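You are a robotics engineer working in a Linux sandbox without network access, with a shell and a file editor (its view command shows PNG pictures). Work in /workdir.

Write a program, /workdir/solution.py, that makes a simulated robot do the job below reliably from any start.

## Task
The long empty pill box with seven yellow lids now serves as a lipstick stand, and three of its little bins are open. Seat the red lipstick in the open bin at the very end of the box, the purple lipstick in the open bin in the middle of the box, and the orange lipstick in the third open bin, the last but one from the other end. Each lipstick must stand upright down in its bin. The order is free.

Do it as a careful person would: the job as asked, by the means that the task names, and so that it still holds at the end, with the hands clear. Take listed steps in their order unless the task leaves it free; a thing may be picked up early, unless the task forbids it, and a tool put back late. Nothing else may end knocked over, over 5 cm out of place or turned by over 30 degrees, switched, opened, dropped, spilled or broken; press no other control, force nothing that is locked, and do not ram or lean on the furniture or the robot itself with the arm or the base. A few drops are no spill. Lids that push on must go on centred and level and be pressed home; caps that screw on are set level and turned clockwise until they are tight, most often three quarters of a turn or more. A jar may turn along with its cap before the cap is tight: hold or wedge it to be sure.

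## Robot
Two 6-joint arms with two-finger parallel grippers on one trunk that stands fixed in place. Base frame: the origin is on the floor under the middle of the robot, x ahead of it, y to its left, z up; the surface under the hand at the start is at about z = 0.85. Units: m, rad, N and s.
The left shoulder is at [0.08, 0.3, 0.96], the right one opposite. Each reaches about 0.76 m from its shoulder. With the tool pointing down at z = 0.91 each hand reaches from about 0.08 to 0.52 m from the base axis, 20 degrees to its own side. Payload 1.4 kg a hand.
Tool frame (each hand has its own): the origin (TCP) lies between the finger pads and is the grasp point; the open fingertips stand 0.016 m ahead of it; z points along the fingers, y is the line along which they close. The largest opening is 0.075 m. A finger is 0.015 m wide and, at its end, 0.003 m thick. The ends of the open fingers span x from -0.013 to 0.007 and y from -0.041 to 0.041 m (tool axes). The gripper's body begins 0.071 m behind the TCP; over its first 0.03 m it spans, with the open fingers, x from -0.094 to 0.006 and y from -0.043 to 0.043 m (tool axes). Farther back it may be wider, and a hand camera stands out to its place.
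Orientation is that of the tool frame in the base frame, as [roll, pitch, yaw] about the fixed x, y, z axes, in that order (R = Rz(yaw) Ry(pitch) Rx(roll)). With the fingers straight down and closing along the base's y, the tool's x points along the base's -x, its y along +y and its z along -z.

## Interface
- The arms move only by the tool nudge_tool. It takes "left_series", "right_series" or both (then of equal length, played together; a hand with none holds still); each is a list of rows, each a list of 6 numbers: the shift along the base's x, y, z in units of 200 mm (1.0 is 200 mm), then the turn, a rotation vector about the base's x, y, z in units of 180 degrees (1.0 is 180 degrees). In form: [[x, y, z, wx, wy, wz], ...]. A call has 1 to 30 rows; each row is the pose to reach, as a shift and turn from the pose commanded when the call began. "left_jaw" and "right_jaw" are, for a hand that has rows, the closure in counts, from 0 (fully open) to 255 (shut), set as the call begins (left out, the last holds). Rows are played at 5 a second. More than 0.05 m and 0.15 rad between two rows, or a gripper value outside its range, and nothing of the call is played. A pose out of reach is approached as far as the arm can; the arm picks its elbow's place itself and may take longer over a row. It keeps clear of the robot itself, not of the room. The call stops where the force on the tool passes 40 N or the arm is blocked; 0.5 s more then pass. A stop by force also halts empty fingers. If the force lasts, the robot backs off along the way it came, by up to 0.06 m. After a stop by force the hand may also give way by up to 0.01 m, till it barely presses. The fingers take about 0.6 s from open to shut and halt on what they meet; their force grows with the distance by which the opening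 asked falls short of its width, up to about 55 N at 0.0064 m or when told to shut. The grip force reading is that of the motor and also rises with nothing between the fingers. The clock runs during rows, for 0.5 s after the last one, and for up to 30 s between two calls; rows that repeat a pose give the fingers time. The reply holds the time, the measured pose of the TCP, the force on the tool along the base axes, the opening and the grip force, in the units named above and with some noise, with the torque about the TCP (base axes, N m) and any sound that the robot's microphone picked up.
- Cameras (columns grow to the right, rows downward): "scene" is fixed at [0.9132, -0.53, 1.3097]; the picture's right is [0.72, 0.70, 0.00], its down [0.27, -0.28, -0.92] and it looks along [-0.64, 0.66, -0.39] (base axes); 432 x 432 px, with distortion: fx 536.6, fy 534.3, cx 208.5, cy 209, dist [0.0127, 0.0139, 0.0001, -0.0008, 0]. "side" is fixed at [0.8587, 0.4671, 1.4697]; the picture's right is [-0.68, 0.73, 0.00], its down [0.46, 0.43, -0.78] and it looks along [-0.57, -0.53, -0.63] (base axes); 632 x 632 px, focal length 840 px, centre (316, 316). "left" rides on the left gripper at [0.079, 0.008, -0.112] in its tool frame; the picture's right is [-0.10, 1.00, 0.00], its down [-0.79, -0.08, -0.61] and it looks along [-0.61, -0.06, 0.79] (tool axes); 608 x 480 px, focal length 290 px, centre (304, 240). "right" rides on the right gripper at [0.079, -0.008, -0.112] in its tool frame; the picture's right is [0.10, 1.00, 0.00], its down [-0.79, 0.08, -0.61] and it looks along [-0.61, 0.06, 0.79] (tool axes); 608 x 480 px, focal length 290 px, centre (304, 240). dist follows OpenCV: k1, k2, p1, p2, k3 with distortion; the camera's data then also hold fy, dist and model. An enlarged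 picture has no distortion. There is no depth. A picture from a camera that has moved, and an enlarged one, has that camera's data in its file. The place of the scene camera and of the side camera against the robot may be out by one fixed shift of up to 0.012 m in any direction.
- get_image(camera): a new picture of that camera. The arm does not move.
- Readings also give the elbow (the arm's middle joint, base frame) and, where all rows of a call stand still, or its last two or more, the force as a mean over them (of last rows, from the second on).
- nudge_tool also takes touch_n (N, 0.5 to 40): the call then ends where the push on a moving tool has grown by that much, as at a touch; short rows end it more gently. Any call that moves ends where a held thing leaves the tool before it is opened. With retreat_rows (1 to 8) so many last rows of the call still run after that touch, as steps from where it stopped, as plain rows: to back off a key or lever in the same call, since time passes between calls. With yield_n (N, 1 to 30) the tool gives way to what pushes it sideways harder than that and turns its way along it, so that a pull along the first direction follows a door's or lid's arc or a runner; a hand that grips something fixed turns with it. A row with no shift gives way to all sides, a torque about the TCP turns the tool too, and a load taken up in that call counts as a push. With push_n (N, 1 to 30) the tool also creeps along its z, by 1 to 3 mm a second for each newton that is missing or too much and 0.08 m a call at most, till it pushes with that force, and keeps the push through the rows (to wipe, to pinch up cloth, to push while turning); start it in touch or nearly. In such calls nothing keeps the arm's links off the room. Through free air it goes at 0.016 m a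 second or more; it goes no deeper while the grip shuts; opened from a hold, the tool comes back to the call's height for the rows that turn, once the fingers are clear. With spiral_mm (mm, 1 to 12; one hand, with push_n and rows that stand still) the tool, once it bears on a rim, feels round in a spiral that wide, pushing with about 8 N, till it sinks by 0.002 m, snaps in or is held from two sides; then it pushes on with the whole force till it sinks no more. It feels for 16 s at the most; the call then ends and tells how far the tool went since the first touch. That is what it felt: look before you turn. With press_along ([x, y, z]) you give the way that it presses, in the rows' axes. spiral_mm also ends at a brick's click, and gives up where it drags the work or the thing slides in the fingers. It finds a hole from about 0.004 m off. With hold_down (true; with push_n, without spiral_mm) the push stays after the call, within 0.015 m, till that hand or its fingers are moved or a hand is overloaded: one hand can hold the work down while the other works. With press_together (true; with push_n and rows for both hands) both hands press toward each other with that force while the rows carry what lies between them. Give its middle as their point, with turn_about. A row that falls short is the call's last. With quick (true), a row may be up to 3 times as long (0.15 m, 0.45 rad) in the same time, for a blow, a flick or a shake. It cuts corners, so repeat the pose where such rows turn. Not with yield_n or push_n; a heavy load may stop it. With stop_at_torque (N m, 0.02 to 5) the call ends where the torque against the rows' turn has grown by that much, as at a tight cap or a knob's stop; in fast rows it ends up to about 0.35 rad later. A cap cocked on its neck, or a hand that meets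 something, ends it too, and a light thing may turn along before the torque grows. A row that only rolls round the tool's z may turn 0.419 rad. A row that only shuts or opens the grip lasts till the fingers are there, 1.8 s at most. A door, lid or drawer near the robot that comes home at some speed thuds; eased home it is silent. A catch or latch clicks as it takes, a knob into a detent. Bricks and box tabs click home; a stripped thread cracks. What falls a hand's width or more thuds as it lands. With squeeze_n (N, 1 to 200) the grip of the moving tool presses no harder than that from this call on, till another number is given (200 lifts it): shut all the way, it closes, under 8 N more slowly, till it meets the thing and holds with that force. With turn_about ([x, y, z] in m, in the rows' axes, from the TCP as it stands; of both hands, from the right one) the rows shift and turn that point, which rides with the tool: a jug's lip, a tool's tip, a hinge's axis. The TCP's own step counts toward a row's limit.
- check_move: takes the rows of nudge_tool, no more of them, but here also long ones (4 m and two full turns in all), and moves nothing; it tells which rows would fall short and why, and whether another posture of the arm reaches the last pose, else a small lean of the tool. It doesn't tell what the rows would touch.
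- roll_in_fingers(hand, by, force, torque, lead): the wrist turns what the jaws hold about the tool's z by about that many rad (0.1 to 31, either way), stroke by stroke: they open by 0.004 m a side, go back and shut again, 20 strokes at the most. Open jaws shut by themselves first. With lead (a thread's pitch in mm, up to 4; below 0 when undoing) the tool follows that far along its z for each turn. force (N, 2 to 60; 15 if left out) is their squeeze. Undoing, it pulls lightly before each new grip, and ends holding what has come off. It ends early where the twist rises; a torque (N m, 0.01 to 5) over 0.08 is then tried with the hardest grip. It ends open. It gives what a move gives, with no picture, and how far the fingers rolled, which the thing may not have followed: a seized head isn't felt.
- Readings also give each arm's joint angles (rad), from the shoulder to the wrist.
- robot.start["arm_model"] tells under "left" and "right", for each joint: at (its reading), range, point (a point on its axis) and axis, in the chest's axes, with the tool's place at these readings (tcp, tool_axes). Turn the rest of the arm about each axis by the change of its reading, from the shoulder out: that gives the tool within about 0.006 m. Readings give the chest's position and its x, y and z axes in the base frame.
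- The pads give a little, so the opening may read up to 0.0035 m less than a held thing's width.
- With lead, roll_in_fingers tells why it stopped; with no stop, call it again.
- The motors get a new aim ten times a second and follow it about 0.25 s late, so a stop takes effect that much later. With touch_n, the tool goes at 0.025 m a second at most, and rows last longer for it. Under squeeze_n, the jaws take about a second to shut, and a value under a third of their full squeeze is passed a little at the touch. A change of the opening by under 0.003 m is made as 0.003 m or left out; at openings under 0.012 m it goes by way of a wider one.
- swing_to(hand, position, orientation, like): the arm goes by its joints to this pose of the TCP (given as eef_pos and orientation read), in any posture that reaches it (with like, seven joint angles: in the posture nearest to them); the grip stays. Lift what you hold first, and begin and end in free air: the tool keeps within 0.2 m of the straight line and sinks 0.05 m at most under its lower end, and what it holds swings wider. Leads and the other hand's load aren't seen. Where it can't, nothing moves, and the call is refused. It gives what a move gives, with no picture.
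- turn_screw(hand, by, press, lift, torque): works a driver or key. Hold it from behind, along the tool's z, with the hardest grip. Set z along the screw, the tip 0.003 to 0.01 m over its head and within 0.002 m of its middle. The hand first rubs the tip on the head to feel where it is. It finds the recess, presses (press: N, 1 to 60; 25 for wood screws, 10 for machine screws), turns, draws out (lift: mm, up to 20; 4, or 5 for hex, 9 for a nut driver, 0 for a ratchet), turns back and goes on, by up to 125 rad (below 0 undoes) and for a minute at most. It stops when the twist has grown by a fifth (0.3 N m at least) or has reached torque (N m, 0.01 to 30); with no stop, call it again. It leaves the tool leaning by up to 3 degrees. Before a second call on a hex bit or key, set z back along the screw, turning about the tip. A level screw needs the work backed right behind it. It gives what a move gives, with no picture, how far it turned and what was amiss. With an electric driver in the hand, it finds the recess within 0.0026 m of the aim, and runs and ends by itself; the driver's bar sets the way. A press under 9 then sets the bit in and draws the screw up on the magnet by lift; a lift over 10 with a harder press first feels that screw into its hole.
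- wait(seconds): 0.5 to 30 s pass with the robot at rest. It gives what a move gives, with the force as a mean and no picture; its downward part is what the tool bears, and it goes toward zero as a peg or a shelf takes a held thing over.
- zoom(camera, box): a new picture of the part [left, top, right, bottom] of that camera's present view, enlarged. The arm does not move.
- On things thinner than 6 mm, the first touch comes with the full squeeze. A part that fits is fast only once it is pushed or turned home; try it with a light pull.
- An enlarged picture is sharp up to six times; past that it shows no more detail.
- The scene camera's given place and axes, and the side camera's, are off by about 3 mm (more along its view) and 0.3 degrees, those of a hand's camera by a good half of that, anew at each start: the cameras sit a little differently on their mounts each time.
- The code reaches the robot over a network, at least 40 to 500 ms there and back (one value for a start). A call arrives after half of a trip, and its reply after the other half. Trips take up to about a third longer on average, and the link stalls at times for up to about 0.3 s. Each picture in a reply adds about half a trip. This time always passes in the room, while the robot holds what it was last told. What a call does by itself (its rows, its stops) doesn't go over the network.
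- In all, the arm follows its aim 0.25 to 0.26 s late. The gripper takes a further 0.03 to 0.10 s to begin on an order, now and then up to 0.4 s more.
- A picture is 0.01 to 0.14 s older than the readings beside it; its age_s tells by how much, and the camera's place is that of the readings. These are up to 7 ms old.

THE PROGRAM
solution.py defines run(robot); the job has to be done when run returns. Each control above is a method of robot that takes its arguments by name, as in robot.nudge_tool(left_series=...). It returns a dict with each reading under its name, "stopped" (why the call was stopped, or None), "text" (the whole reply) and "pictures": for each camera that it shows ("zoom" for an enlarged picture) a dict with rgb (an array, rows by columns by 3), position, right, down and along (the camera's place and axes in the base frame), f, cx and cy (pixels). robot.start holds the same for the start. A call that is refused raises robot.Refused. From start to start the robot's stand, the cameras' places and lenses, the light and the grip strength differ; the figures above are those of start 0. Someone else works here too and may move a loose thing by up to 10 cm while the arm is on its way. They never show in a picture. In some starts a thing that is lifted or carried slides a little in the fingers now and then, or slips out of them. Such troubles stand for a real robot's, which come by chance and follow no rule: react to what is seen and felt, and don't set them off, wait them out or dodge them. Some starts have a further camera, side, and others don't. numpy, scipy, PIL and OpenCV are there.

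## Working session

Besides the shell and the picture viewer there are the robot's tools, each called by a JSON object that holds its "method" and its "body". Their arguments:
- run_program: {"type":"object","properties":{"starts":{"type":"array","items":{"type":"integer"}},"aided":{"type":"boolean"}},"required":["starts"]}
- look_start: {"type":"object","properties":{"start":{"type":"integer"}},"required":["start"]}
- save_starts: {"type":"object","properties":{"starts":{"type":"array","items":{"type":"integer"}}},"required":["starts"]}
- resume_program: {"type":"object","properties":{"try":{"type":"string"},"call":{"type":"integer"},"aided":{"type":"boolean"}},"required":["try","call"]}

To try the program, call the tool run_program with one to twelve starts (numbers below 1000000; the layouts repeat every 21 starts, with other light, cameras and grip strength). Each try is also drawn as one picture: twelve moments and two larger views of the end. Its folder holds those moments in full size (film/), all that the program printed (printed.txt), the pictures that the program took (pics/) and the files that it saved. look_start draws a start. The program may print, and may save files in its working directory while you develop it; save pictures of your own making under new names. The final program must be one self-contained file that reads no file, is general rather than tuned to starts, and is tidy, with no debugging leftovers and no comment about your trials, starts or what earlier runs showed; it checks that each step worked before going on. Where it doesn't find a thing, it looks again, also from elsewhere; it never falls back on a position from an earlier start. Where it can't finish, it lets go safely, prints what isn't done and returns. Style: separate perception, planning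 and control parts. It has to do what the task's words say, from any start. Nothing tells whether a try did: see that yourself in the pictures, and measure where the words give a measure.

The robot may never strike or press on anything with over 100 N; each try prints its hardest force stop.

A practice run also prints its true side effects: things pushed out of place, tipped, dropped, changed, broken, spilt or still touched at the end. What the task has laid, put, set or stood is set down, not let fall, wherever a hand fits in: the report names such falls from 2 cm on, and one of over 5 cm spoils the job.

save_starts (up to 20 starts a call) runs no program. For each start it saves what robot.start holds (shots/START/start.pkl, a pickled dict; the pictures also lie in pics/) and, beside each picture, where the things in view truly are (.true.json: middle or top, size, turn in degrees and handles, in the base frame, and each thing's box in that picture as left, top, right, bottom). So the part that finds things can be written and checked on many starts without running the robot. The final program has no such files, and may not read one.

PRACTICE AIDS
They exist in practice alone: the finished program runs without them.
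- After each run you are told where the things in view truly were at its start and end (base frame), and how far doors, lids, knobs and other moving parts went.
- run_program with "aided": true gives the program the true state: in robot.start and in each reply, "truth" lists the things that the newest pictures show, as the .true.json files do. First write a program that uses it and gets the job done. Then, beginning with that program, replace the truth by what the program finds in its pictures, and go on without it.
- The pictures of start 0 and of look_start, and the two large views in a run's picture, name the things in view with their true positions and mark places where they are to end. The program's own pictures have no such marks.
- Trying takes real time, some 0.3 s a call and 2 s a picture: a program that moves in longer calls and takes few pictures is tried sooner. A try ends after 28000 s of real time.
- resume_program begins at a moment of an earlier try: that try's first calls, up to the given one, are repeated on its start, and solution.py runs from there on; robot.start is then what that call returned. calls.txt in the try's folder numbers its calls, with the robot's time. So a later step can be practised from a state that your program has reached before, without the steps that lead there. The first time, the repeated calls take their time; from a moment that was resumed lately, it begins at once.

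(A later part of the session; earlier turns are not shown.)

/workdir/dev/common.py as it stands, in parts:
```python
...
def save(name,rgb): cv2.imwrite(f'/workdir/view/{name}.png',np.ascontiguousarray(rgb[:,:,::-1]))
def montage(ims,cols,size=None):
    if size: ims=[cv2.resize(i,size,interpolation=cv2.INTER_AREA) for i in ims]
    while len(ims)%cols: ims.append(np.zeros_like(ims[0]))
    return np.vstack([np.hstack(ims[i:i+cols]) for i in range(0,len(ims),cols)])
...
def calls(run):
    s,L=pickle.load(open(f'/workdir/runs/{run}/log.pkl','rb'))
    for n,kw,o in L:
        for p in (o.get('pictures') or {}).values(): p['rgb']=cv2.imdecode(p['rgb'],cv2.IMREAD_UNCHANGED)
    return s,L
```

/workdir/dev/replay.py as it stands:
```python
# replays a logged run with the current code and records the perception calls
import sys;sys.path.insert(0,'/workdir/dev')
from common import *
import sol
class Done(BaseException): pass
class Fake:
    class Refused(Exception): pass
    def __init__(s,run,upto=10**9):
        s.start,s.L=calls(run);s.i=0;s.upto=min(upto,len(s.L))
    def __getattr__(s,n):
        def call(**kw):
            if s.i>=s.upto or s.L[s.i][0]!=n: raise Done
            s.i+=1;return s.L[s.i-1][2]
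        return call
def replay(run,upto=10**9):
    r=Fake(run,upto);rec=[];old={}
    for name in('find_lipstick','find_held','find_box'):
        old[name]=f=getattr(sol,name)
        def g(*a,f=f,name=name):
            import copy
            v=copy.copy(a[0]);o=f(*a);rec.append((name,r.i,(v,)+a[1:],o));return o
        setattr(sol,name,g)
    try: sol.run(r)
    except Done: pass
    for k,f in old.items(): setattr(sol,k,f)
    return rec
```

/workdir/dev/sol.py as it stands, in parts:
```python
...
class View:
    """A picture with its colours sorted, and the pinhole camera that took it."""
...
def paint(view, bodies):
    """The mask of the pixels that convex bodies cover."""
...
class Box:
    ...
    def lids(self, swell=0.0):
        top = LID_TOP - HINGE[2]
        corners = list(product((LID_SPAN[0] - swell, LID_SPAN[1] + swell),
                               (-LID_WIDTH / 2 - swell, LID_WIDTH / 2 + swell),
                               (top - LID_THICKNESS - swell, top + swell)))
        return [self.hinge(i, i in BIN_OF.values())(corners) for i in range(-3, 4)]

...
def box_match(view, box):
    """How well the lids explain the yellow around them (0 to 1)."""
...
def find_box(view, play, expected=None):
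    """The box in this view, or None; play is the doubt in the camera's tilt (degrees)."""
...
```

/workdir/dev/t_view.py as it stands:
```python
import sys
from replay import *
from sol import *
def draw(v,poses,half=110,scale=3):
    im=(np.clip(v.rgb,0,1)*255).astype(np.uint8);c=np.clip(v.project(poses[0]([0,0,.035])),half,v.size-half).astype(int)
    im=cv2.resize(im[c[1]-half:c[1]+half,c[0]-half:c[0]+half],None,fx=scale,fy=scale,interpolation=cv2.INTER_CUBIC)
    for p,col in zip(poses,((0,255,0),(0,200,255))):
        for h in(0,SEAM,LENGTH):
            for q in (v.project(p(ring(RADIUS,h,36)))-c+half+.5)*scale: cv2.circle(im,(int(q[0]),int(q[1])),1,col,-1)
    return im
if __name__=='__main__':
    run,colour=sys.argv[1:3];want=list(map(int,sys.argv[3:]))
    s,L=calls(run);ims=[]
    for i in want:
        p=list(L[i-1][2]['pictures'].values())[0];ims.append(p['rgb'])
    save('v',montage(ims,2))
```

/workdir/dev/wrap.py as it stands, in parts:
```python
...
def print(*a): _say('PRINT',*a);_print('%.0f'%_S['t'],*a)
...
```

```bash
cd /workdir; cp dev/sol_v13.py solution.py; awk '$1>709 && $1<722.2' runs/016_start56/trace.txt | cut -c1-140; echo; awk '$1>621 && $1<637.4' runs/016_start55/trace.txt | cut -c1-140; echo;  awk '$1>739 && $1<749.5' runs/016_start55/trace.txt | cut -c1-140; cd dev; python - <<'E'
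from t_view import *
ims=[]
for run,idx in(('016_start56',(363,76)),('016_start55',(296,351))):
    s,L=calls(run)
    for i in idx: ims.append(list(L[i-1][2]['pictures'].values())[0]['rgb'])
save('v',montage(ims,2))
E
```

```text
 709.1 #355   follow right to [410.0 -290.0 1040.0] miss [-0.5 -1.4 -1.4] [-0.3 0.1 0.1] op 51.0
 709.1 #355 SURVEY
 709.1 #356   box ('[595.7 3.2 847.6]', '[-0.0 0.0 0.6]', '0.88')
 709.1 #356   lip orange ('[492.7 -74.4 860.4]', '[-1.9 -57.3 -0.0]', '0.77')
 709.1 #357   box ('[589.6 3.4 842.0]', '[0.1 0.1 0.0]', '0.89')
 709.1 #357   lip orange ('[492.8 -75.4 860.4]', '[-0.2 -57.3 0.0]', '0.87')
 709.1 #358   box ('[592.7 1.6 837.2]', '[1.5 0.7 0.4]', '0.86')
 709.1 #358   error left [2.7 5.8 -1.7] [-1.1 0.2 -1.3]
 709.1 #358   lip orange ('[491.6 -72.2 860.4]', '[-0.6 -57.3 -0.3]', '0.95')
 709.1 #359   box ('[593.7 -5.1 839.0]', '[-1.3 -0.0 0.9]', '0.91')
 709.1 #359   error right [-1.2 4.1 -2.8] [0.7 1.8 -2.2]
 709.1 #359   lip orange ('[491.2 -74.9 860.3]', '[-1.4 -57.3 0.2]', '0.59')
 709.1 #359   noted orange [492.5 -74.8 860.4] [-0.0 -1.0 0.0]
 709.1 #359 PICK orange right lean 55 th 35 az 89 at [492.5 -74.8 860.4] ax [-0.0 -1.0 0.0] op 0.050 sc 1.49
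 722.1 #362   follow right to [490.5 -184.2 951.3] miss [-1.0 -0.6 1.1] [0.0 -0.3 0.6] op 51.0
 722.1 #363   box ('[592.3 4.8 858.8]', '[1.4 -0.1 -0.6]', '0.72')
 722.1 #363   error right [-1.2 4.1 -6.8] [-0.8 1.8 -2.2]
 722.1 #363   lip orange None
 722.1 #363 PRINT Looking afresh: the orange lipstick is not where it was.
 722.1 #363 CLEAR_HANDS

 621.2 #290   follow left to [454.7 84.2 927.9] miss [-1.7 -0.5 -2.2] [0.1 0.3 -0.2] op 74.9
 621.2 #291   box ('[637.7 3.9 850.9]', '[-0.0 -0.1 -1.4]', '0.88')
 621.2 #291   error left [-5.0 9.9 -14.9] [0.9 2.4 0.7]
 621.2 #291   lip purple ('[554.2 91.6 860.3]', '[-14.3 -55.5 -0.5]', '0.99')
 621.2 #291 PICK orange right lean 55 th 35 az 89 at [474.1 -59.6 860.4] ax [-0.0 -1.0 0.0] op 0.050 sc 1.42
 626.6 #292   follow left to [410.0 290.0 1040.0] miss [-0.3 0.1 -3.0] [-0.2 0.6 0.2] op 74.9
 637.3 #295   follow right to [471.7 -168.9 951.3] miss [0.2 0.1 0.0] [-0.2 0.0 0.0] op 49.9
 637.3 #296   box ('[636.3 0.4 840.1]', '[-0.5 0.3 -0.8]', '0.96')
 637.3 #296   error right [-2.8 0.4 -5.6] [-0.7 1.0 -0.1]
 637.3 #296   lip purple None
 637.3 #296   lip orange None
 637.3 #296 PRINT Looking afresh: the orange lipstick is not where it was.
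 637.3 #296 CLEAR_HANDS

 739.9 #347   follow right to [432.0 -115.2 966.6] miss [0.7 -0.7 0.4] [-0.1 -0.0 0.0] op 50.2
 739.9 #348   box ('[634.8 11.5 850.9]', '[0.4 -0.3 -1.3]', '0.95')
 739.9 #348   error right [-5.0 1.0 -4.1] [-1.9 0.9 -0.2]
 739.9 #348   lip purple ('[499.9 -170.8 849.9]', '[-0.5 -0.1 57.3]', '1.00')
 739.9 #348 PICK orange right lean -50 th 41 az 78 at [473.7 -59.5 860.4] ax [-0.0 -1.0 0.0] op 0.050 sc 1.67
 749.4 #350   follow right to [457.5 -175.6 944.7] miss [-1.4 -0.4 0.6] [-0.1 0.3 0.4] op 50.2
 749.4 #351   box ('[643.3 -0.6 854.4]', '[-0.8 -0.9 -1.6]', '0.92')
 749.4 #351   error right [-5.0 1.0 -8.2] [-1.1 1.7 -0.2]
 749.4 #351   lip purple ('[506.8 -180.3 849.7]', '[-0.1 1.0 57.3]', '0.99')
 749.4 #351   lip orange None
 749.4 #351 PRINT Looking afresh: the orange lipstick is not where it was.
 749.4 #351 CLEAR_HANDS
```

View /workdir/view/v.png

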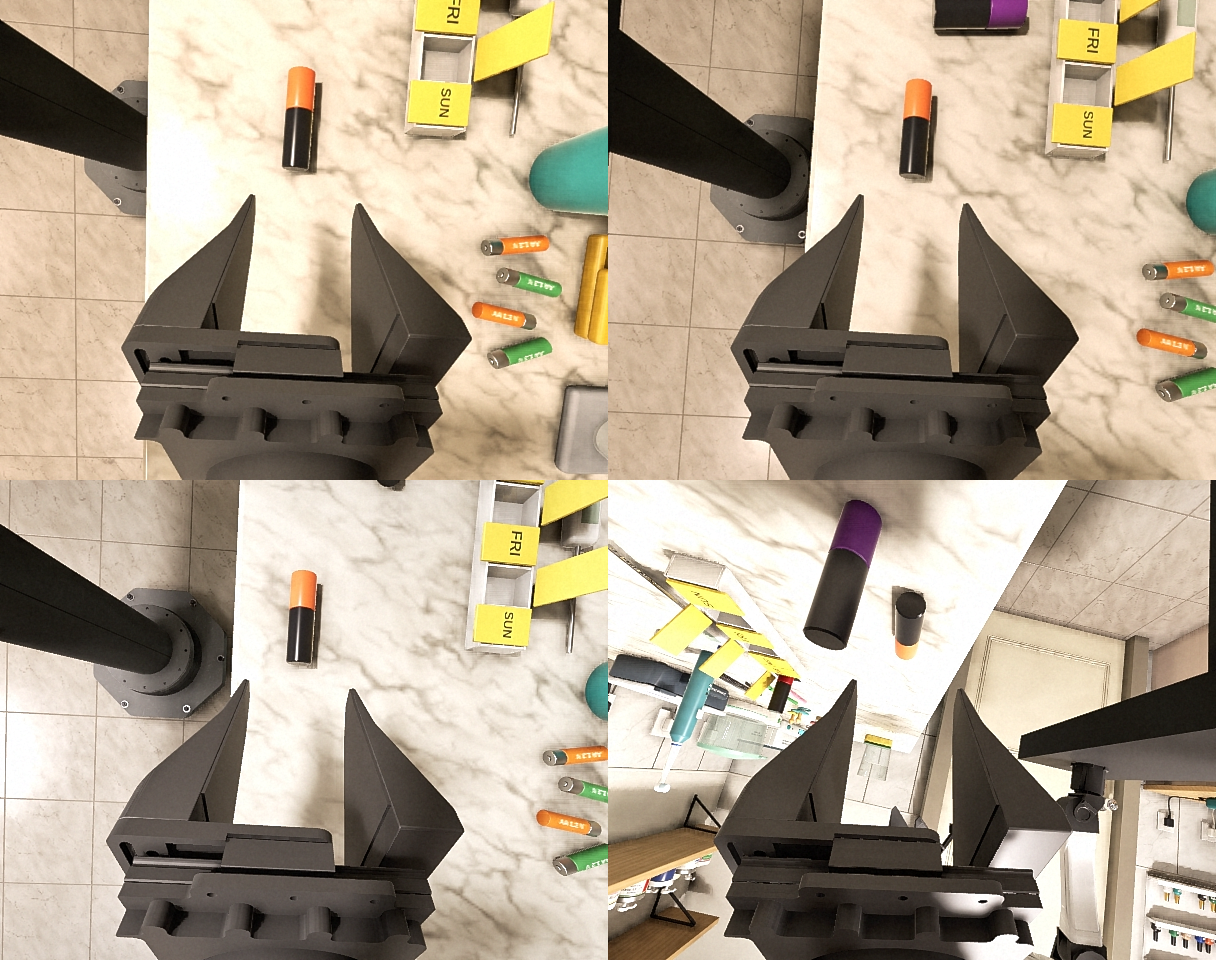

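```bash
cd /workdir/dev; python - <<'E'
from t_view import *
for run,i,pts,lid in(('016_start56',363,[(300,75),(300,90),(294,90),(308,90),(300,103)],[(435,95),(515,40)]),('016_start55',296,[(303,98),(303,110),(297,110),(310,110),(303,123)],[(490,150),(575,100)]),('016_start55',351,[(298,172),(298,168),(298,175)],[(70,150),(95,115)])):
    s,L=calls(run);p=list(L[i-1][2]['pictures'].values())[0];v=View(p)
    hsv=cv2.cvtColor(cv2.GaussianBlur(v.rgb,(0,0),.7),cv2.COLOR_RGB2HSV);print(run,i,'gains',v.gains)
    for x,y in pts+lid: print('  ',p['rgb'][y,x],hsv[y,x].round(2),'o %.2f y %.2f'%(v.colours['orange'][y,x],v.colours['yellow'][y,x]))
E
cat t_lipcol.py | head -40
```

```text
016_start56 363 gains [0.8884 1.     1.1629]
   [254 163  82] [31.17  0.57  0.89] o 0.00 y 0.03
   [255 165  86] [31.02  0.56  0.89] o 0.00 y 0.00
   [252 176  89] [35.82  0.53  0.88] o 0.00 y 0.80
   [254 120  55] [20.91  0.71  0.88] o 1.00 y 0.00
   [248 155  75] [30.32  0.58  0.87] o 0.00 y 0.00
   [253 243  91] [67.73  0.57  0.95] o 0.00 y 1.00
   [255 250 102] [70.28  0.53  0.98] o 0.00 y 1.00
016_start55 296 gains [0.9532 1.     1.0616]
   [253 166  93] [28.6   0.59  0.95] o 0.00 y 0.00
   [251 168  90] [29.52  0.58  0.95] o 0.00 y 0.00
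   [255 189 117] [32.79  0.49  0.95] o 0.00 y 0.30
   [246 127  64] [21.06  0.7   0.92] o 1.00 y 0.00
   [255 167  95] [27.81  0.58  0.94] o 0.00 y 0.00
   [253 242 104] [60.32  0.54  0.95] o 0.00 y 1.00
   [255 253 129] [64.29  0.46  0.98] o 0.00 y 1.00
016_start55 351 gains [0.9383 1.     1.1036]
   [255 209 127] [41.44  0.41  0.94] o 0.00 y 1.00
   [254 207 125] [40.23  0.42  0.93] o 0.00 y 1.00
   [254 211 134] [42.1   0.38  0.94] o 0.00 y 1.00
   [255 255 154] [70.98  0.33  1.  ] o 0.00 y 1.00
   [255 255 129] [67.97  0.44  1.  ] o 0.00 y 1.00
from common import *
from sol import *
from t_box2 import overlay
D=pickle.load(open('boxhand2.pkl','rb'))
S={k:[] for k in ('red','orange','purple','black')};ims=[]
def add(v,c,pose,tag):
    hsv=cv2.cvtColor(cv2.GaussianBlur(v.rgb,(0,0),.7),cv2.COLOR_RGB2HSV)
    p,m,a=fit_lipstick(v,c,pose,stiffness_of(.02,[1,1,1]))
    if m<.8 and len(ims)<24 and v.contains(v.project(pose.p),20):
        u=v.project(p([0,0,.035]));h=int(.06*v.f/v.depth(p.p))
        ims.append(cv2.resize(cv2.getRectSubPix(overlay(v,[p(tube(0,LENGTH))]),(2*h,2*h),tuple(map(float,u))),(220,220)));print(tag,c,round(m,2),round(a,2),end='; ')
    if m<.5: return
    for k,(lo,hi) in ((c,(.006,.02)),('black',(.036,.064))):
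        x=hsv[paint(v,[p(tube(lo,hi,.0075))])]
        if len(x): S[k].append(x[np.random.randint(len(x),size=300)])
for n,l,p,b,H,Ht,m,tr in D:
    if m<.6 or l.split()[1] not in('far','near','around'): continue
    v=View(p);C=H@Ht.inverse()
    for t in tr:
        if t['name'].endswith(' lipstick') and abs(t['centre'][2]-.882)<.001: add(v,t['name'].split()[0],C@pose_along(UP,np.array(t['centre'])-[0,0,.032]),(n,l))
for n in range(40):
    s=load(n);t=truth(n)
    for cam in ('scene','side'):
        v=View(s['pictures'][cam]);b=find_box(v,.3);d=b.pose.p-(np.array(t['thursday cell of the morning pill box']['top'])-[0,0,.003])
        for c in BIN_OF: add(v,c,pose_along(UP,np.array(t[c+' lipstick']['centre'])-[0,0,.032]+d),(n,cam))
print()
for k,x in S.items():
    x=np.concatenate(x);x=np.c_[x,x[:,1]*x[:,2]]
    if k!='purple': x[:,0]=(x[:,0]+180)%360-180
    print(k);print(np.round(np.percentile(x,[.5,3,15,50,85,97,99.5],axis=0).T,2))
save('a',montage(ims,8))
```

```bash
cd /workdir/dev; cat > t_hue.py <<'E'
from common import *
from sol import *
from multiprocessing import Pool
import os
def go(run):
    s,L=calls(run);P=[p for n,k,o in L for p in (o.get('pictures') or {}).values() if n=='get_image']
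    rng=np.random.default_rng(0);out=[]
    for p in P[:2]+[P[i] for i in rng.choice(len(P),8,replace=False)]:
        v=View(p);b=find_box(v,4.)
        if b is None or box_match(v,b)<.85: continue
        m=cv2.erode(paint(v,b.lids()).astype(np.uint8),np.ones((3,3),np.uint8))>0
        sm=cv2.GaussianBlur(v.rgb,(0,0),.7);hsv=cv2.cvtColor(sm,cv2.COLOR_RGB2HSV)
        m&=(hsv[...,1]>.3)&(hsv[...,0]>27)&(hsv[...,0]<90)
        x=np.c_[hsv[m][:,0],sm[m][:,0]/v.gains[0]]
        if len(x): out.append(x[rng.integers(len(x),size=500)])
    return out
if __name__=='__main__':
    runs=[r for r in sorted(os.listdir('/workdir/runs')) if r[:3] in('011','012','013') or r=='016_start56']
    R=[x for r in Pool(2).map(go,runs,1) for x in r];X=np.concatenate(R);print(len(R))
    for lo,hi in((0,.5),(.5,.7),(.7,.85),(.85,.92),(.92,.95),(.95,.975),(.975,2)):
        h=X[(X[:,1]>=lo)&(X[:,1]<hi),0];print(lo,hi,len(h),np.percentile(h,[.1,.5,2,10,50,90]).round(1))
E
time OMP_NUM_THREADS=1 OPENBLAS_NUM_THREADS=1 timeout 560 python t_hue.py
```

```text
208
0 0.5 6341 [27.1 27.7 29.2 33.7 42.4 48.2]
0.5 0.7 10756 [30.5 39.8 42.3 44.  48.6 54.2]
0.7 0.85 29292 [43.2 46.1 48.  51.  54.2 56.2]
0.85 0.92 26405 [50.5 51.4 52.3 53.6 55.4 56.9]
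0.92 0.95 10958 [51.6 52.5 53.2 54.1 55.7 57.2]
0.95 0.975 6436 [52.2 52.8 53.4 54.3 55.7 57.9]
0.975 2 13812 [53.1 53.6 54.3 55.3 57.6 64.7]
real	3m49.432s
user	7m24.320s
sys	0m0.801s
```

```bash
cd /workdir; awk '$1>352.3 && $1<370.5' runs/016_start55/trace.txt | cut -c1-140; echo; awk '$1>570.2 && $1<621.3' runs/016_start55/trace.txt | cut -c1-140 | grep -v "nudge\|lip orange"; echo;  awk '$1>359.7 && $1<374.6' runs/016_start56/trace.txt | cut -c1-140; cd dev; python - <<'E'
from t_view import *
ims=[]
for run,idx in(('016_start55',(179,181,183)),('016_start56',(188,))):
    s,L=calls(run)
    for i in idx:
        while not L[i-1][2].get('pictures'): i-=1
        print(i);ims.append(list(L[i-1][2]['pictures'].values())[0]['rgb'])
save('v',montage(ims,2))
E
```

```text
 358.4 #176   follow right to [410.0 -290.0 1040.0] miss [-1.1 0.7 0.9] [0.2 -0.2 0.0] op 49.9
 364.9 #178   follow left to [525.7 4.3 945.4] miss [0.6 0.3 -1.0] [0.2 0.1 -0.1] op 74.9
 364.9 #179   box ('[631.8 1.2 848.1]', '[-0.6 0.8 0.4]', '0.93')
 364.9 #179   error left [-6.6 9.7 -12.1] [1.2 2.0 1.0]
 364.9 #179   lip orange None
 364.9 #179   lip purple ('[602.8 35.6 860.9]', '[-1.3 -57.3 0.2]', '0.90')
 367.9 #180   follow left to [558.2 1.5 903.8] miss [-0.4 1.0 -1.6] [0.0 0.6 0.0] op 74.9
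 367.9 #181   lip purple ('[603.2 37.3 861.1]', '[-0.5 -57.3 -0.1]', '0.90')
 370.4 #182   follow left to [588.1 2.4 869.4] miss [-0.8 0.8 -2.8] [0.2 0.1 0.1] op 74.9
 370.4 #183   lip purple ('[607.1 38.6 859.1]', '[14.5 -55.1 -6.0]', '0.88')
 370.4 #183 PRINT Looking afresh: the purple lipstick has moved.
 370.4 #183 CLEAR_HANDS

 576.3 #269   follow right to [410.0 -290.0 1040.0] miss [-0.3 -0.3 1.5] [0.1 -0.2 -0.1] op 49.9
 582.9 #271   follow left to [526.0 3.0 945.4] miss [0.0 0.4 -0.6] [0.2 -0.0 0.3] op 74.9
 582.9 #272   box ('[634.1 0.4 848.3]', '[-0.7 0.9 -0.2]', '0.93')
 582.9 #272   error left [-5.0 9.9 -12.2] [1.2 2.0 0.7]
 582.9 #272   lip purple ('[604.5 35.3 861.0]', '[-1.7 -57.3 0.2]', '0.88')
 585.8 #273   follow left to [559.7 1.6 904.0] miss [-1.1 0.7 -2.9] [0.5 0.6 0.2] op 74.9
 585.8 #274   lip purple ('[605.5 38.1 861.3]', '[-0.9 -57.3 -0.0]', '0.87')
 588.4 #275   follow left to [590.0 3.4 869.6] miss [0.5 1.8 -2.1] [0.3 0.2 0.3] op 74.9
 589.4 #277   lip purple ('[606.7 38.2 860.2]', '[0.0 -57.3 -0.5]', '0.79')
 596.5 #278 shut 0.0701
 598.9 #279   follow left to [591.0 3.9 913.1] miss [1.1 -1.0 1.6] [0.0 -0.2 0.1] op 70.1
 598.9 #280   box ('[642.0 4.1 850.7]', '[0.1 -0.2 -1.2]', '0.92')
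 598.9 #280   error left [-5.0 9.9 -12.8] [1.1 2.3 0.7]
 598.9 #280   held purple ('[605.8 41.2 902.4]', '[-0.8 -57.3 -0.1]', 'slid', '[-0.1 1.7 2.9]', '0.8')
 598.9 #280 PUT purple left lean -170 th 45 az -16 at [536.1 100.9 860.4] ax [-0.3 -1.0 0.0] op 0.075 sc 3.21
 605.6 #281   follow left to [511.1 69.8 911.5] miss [0.2 0.5 1.3] [-0.1 -0.2 0.2] op 70.1
 605.6 #282   box ('[893.8 -328.3 827.7]', '[-1.5 -0.7 46.8]', '0.75')
 605.6 #282   error left [-5.0 9.9 24.8] [2.2 3.5 0.8]
 605.6 #282   held purple ('[535.1 100.3 940.5]', '[-14.9 -55.3 -0.7]', 'slid', '[-0.7 -0.1 -0.2]', '0.1')
 610.3 #283   follow left to [510.9 69.3 877.7] miss [-12.1 5.5 -25.3] [1.6 3.9 -0.1] op 70.1
 614.3 #287   relax [529.5 62.2 904.4]
 614.3 #287 sunk [529.5 62.2 904.4] to 867.7
 614.3 #288   box ('[638.1 6.4 885.8]', '[1.3 1.2 -2.2]', '0.78')
 614.3 #288   error left [-5.0 9.9 -14.4] [0.9 2.3 0.7]
 614.3 #288   held purple ('[553.9 93.0 860.1]', '[-14.1 -55.5 -0.1]', 'slid', '[-0.5 0.1 1.0]', '1.2')
 614.3 #288 LET_GO
 621.2 #290   follow left to [454.7 84.2 927.9] miss [-1.7 -0.5 -2.2] [0.1 0.3 -0.2] op 74.9
 621.2 #291   box ('[637.7 3.9 850.9]', '[-0.0 -0.1 -1.4]', '0.88')
 621.2 #291   error left [-5.0 9.9 -14.9] [0.9 2.4 0.7]
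 621.2 #291   lip purple ('[554.2 91.6 860.3]', '[-14.3 -55.5 -0.5]', '0.99')
 621.2 #291 PICK orange right lean 55 th 35 az 89 at [474.1 -59.6 860.4] ax [-0.0 -1.0 0.0] op 0.050 sc 1.42

 364.5 #183   follow right to [410.0 -290.0 1040.0] miss [-0.1 0.9 -2.6] [0.2 0.5 -0.1] op 75.0
 371.4 #185   follow left to [475.3 90.1 945.4] miss [0.2 -0.1 1.4] [0.4 -0.5 -0.2] op 75.0
 371.4 #186   box ('[590.4 -7.2 853.5]', '[-0.7 -0.9 -1.8]', '0.93')
 371.4 #186   error left [-0.8 0.6 -4.9] [0.0 0.9 -1.0]
 371.4 #186   lip purple ('[450.9 69.6 849.5]', '[-0.5 0.3 57.3]', '0.93')
 371.4 #186   lip orange ('[550.3 -30.9 860.4]', '[0.4 -57.3 -0.2]', '0.61')
 371.4 #186   lip red ('[556.8 55.9 860.8]', '[-3.0 57.2 -0.3]', '0.69')
 374.5 #187   follow left to [511.2 88.5 903.5] miss [-0.2 0.1 1.6] [0.6 -0.6 -0.1] op 75.0
 374.5 #188   lip red ('[579.9 78.3 848.6]', '[-44.8 30.6 18.3]', '0.68')
 374.5 #188 PRINT Looking afresh: the red lipstick has moved.
 374.5 #188 CLEAR_HANDS
179
181
183
188
```

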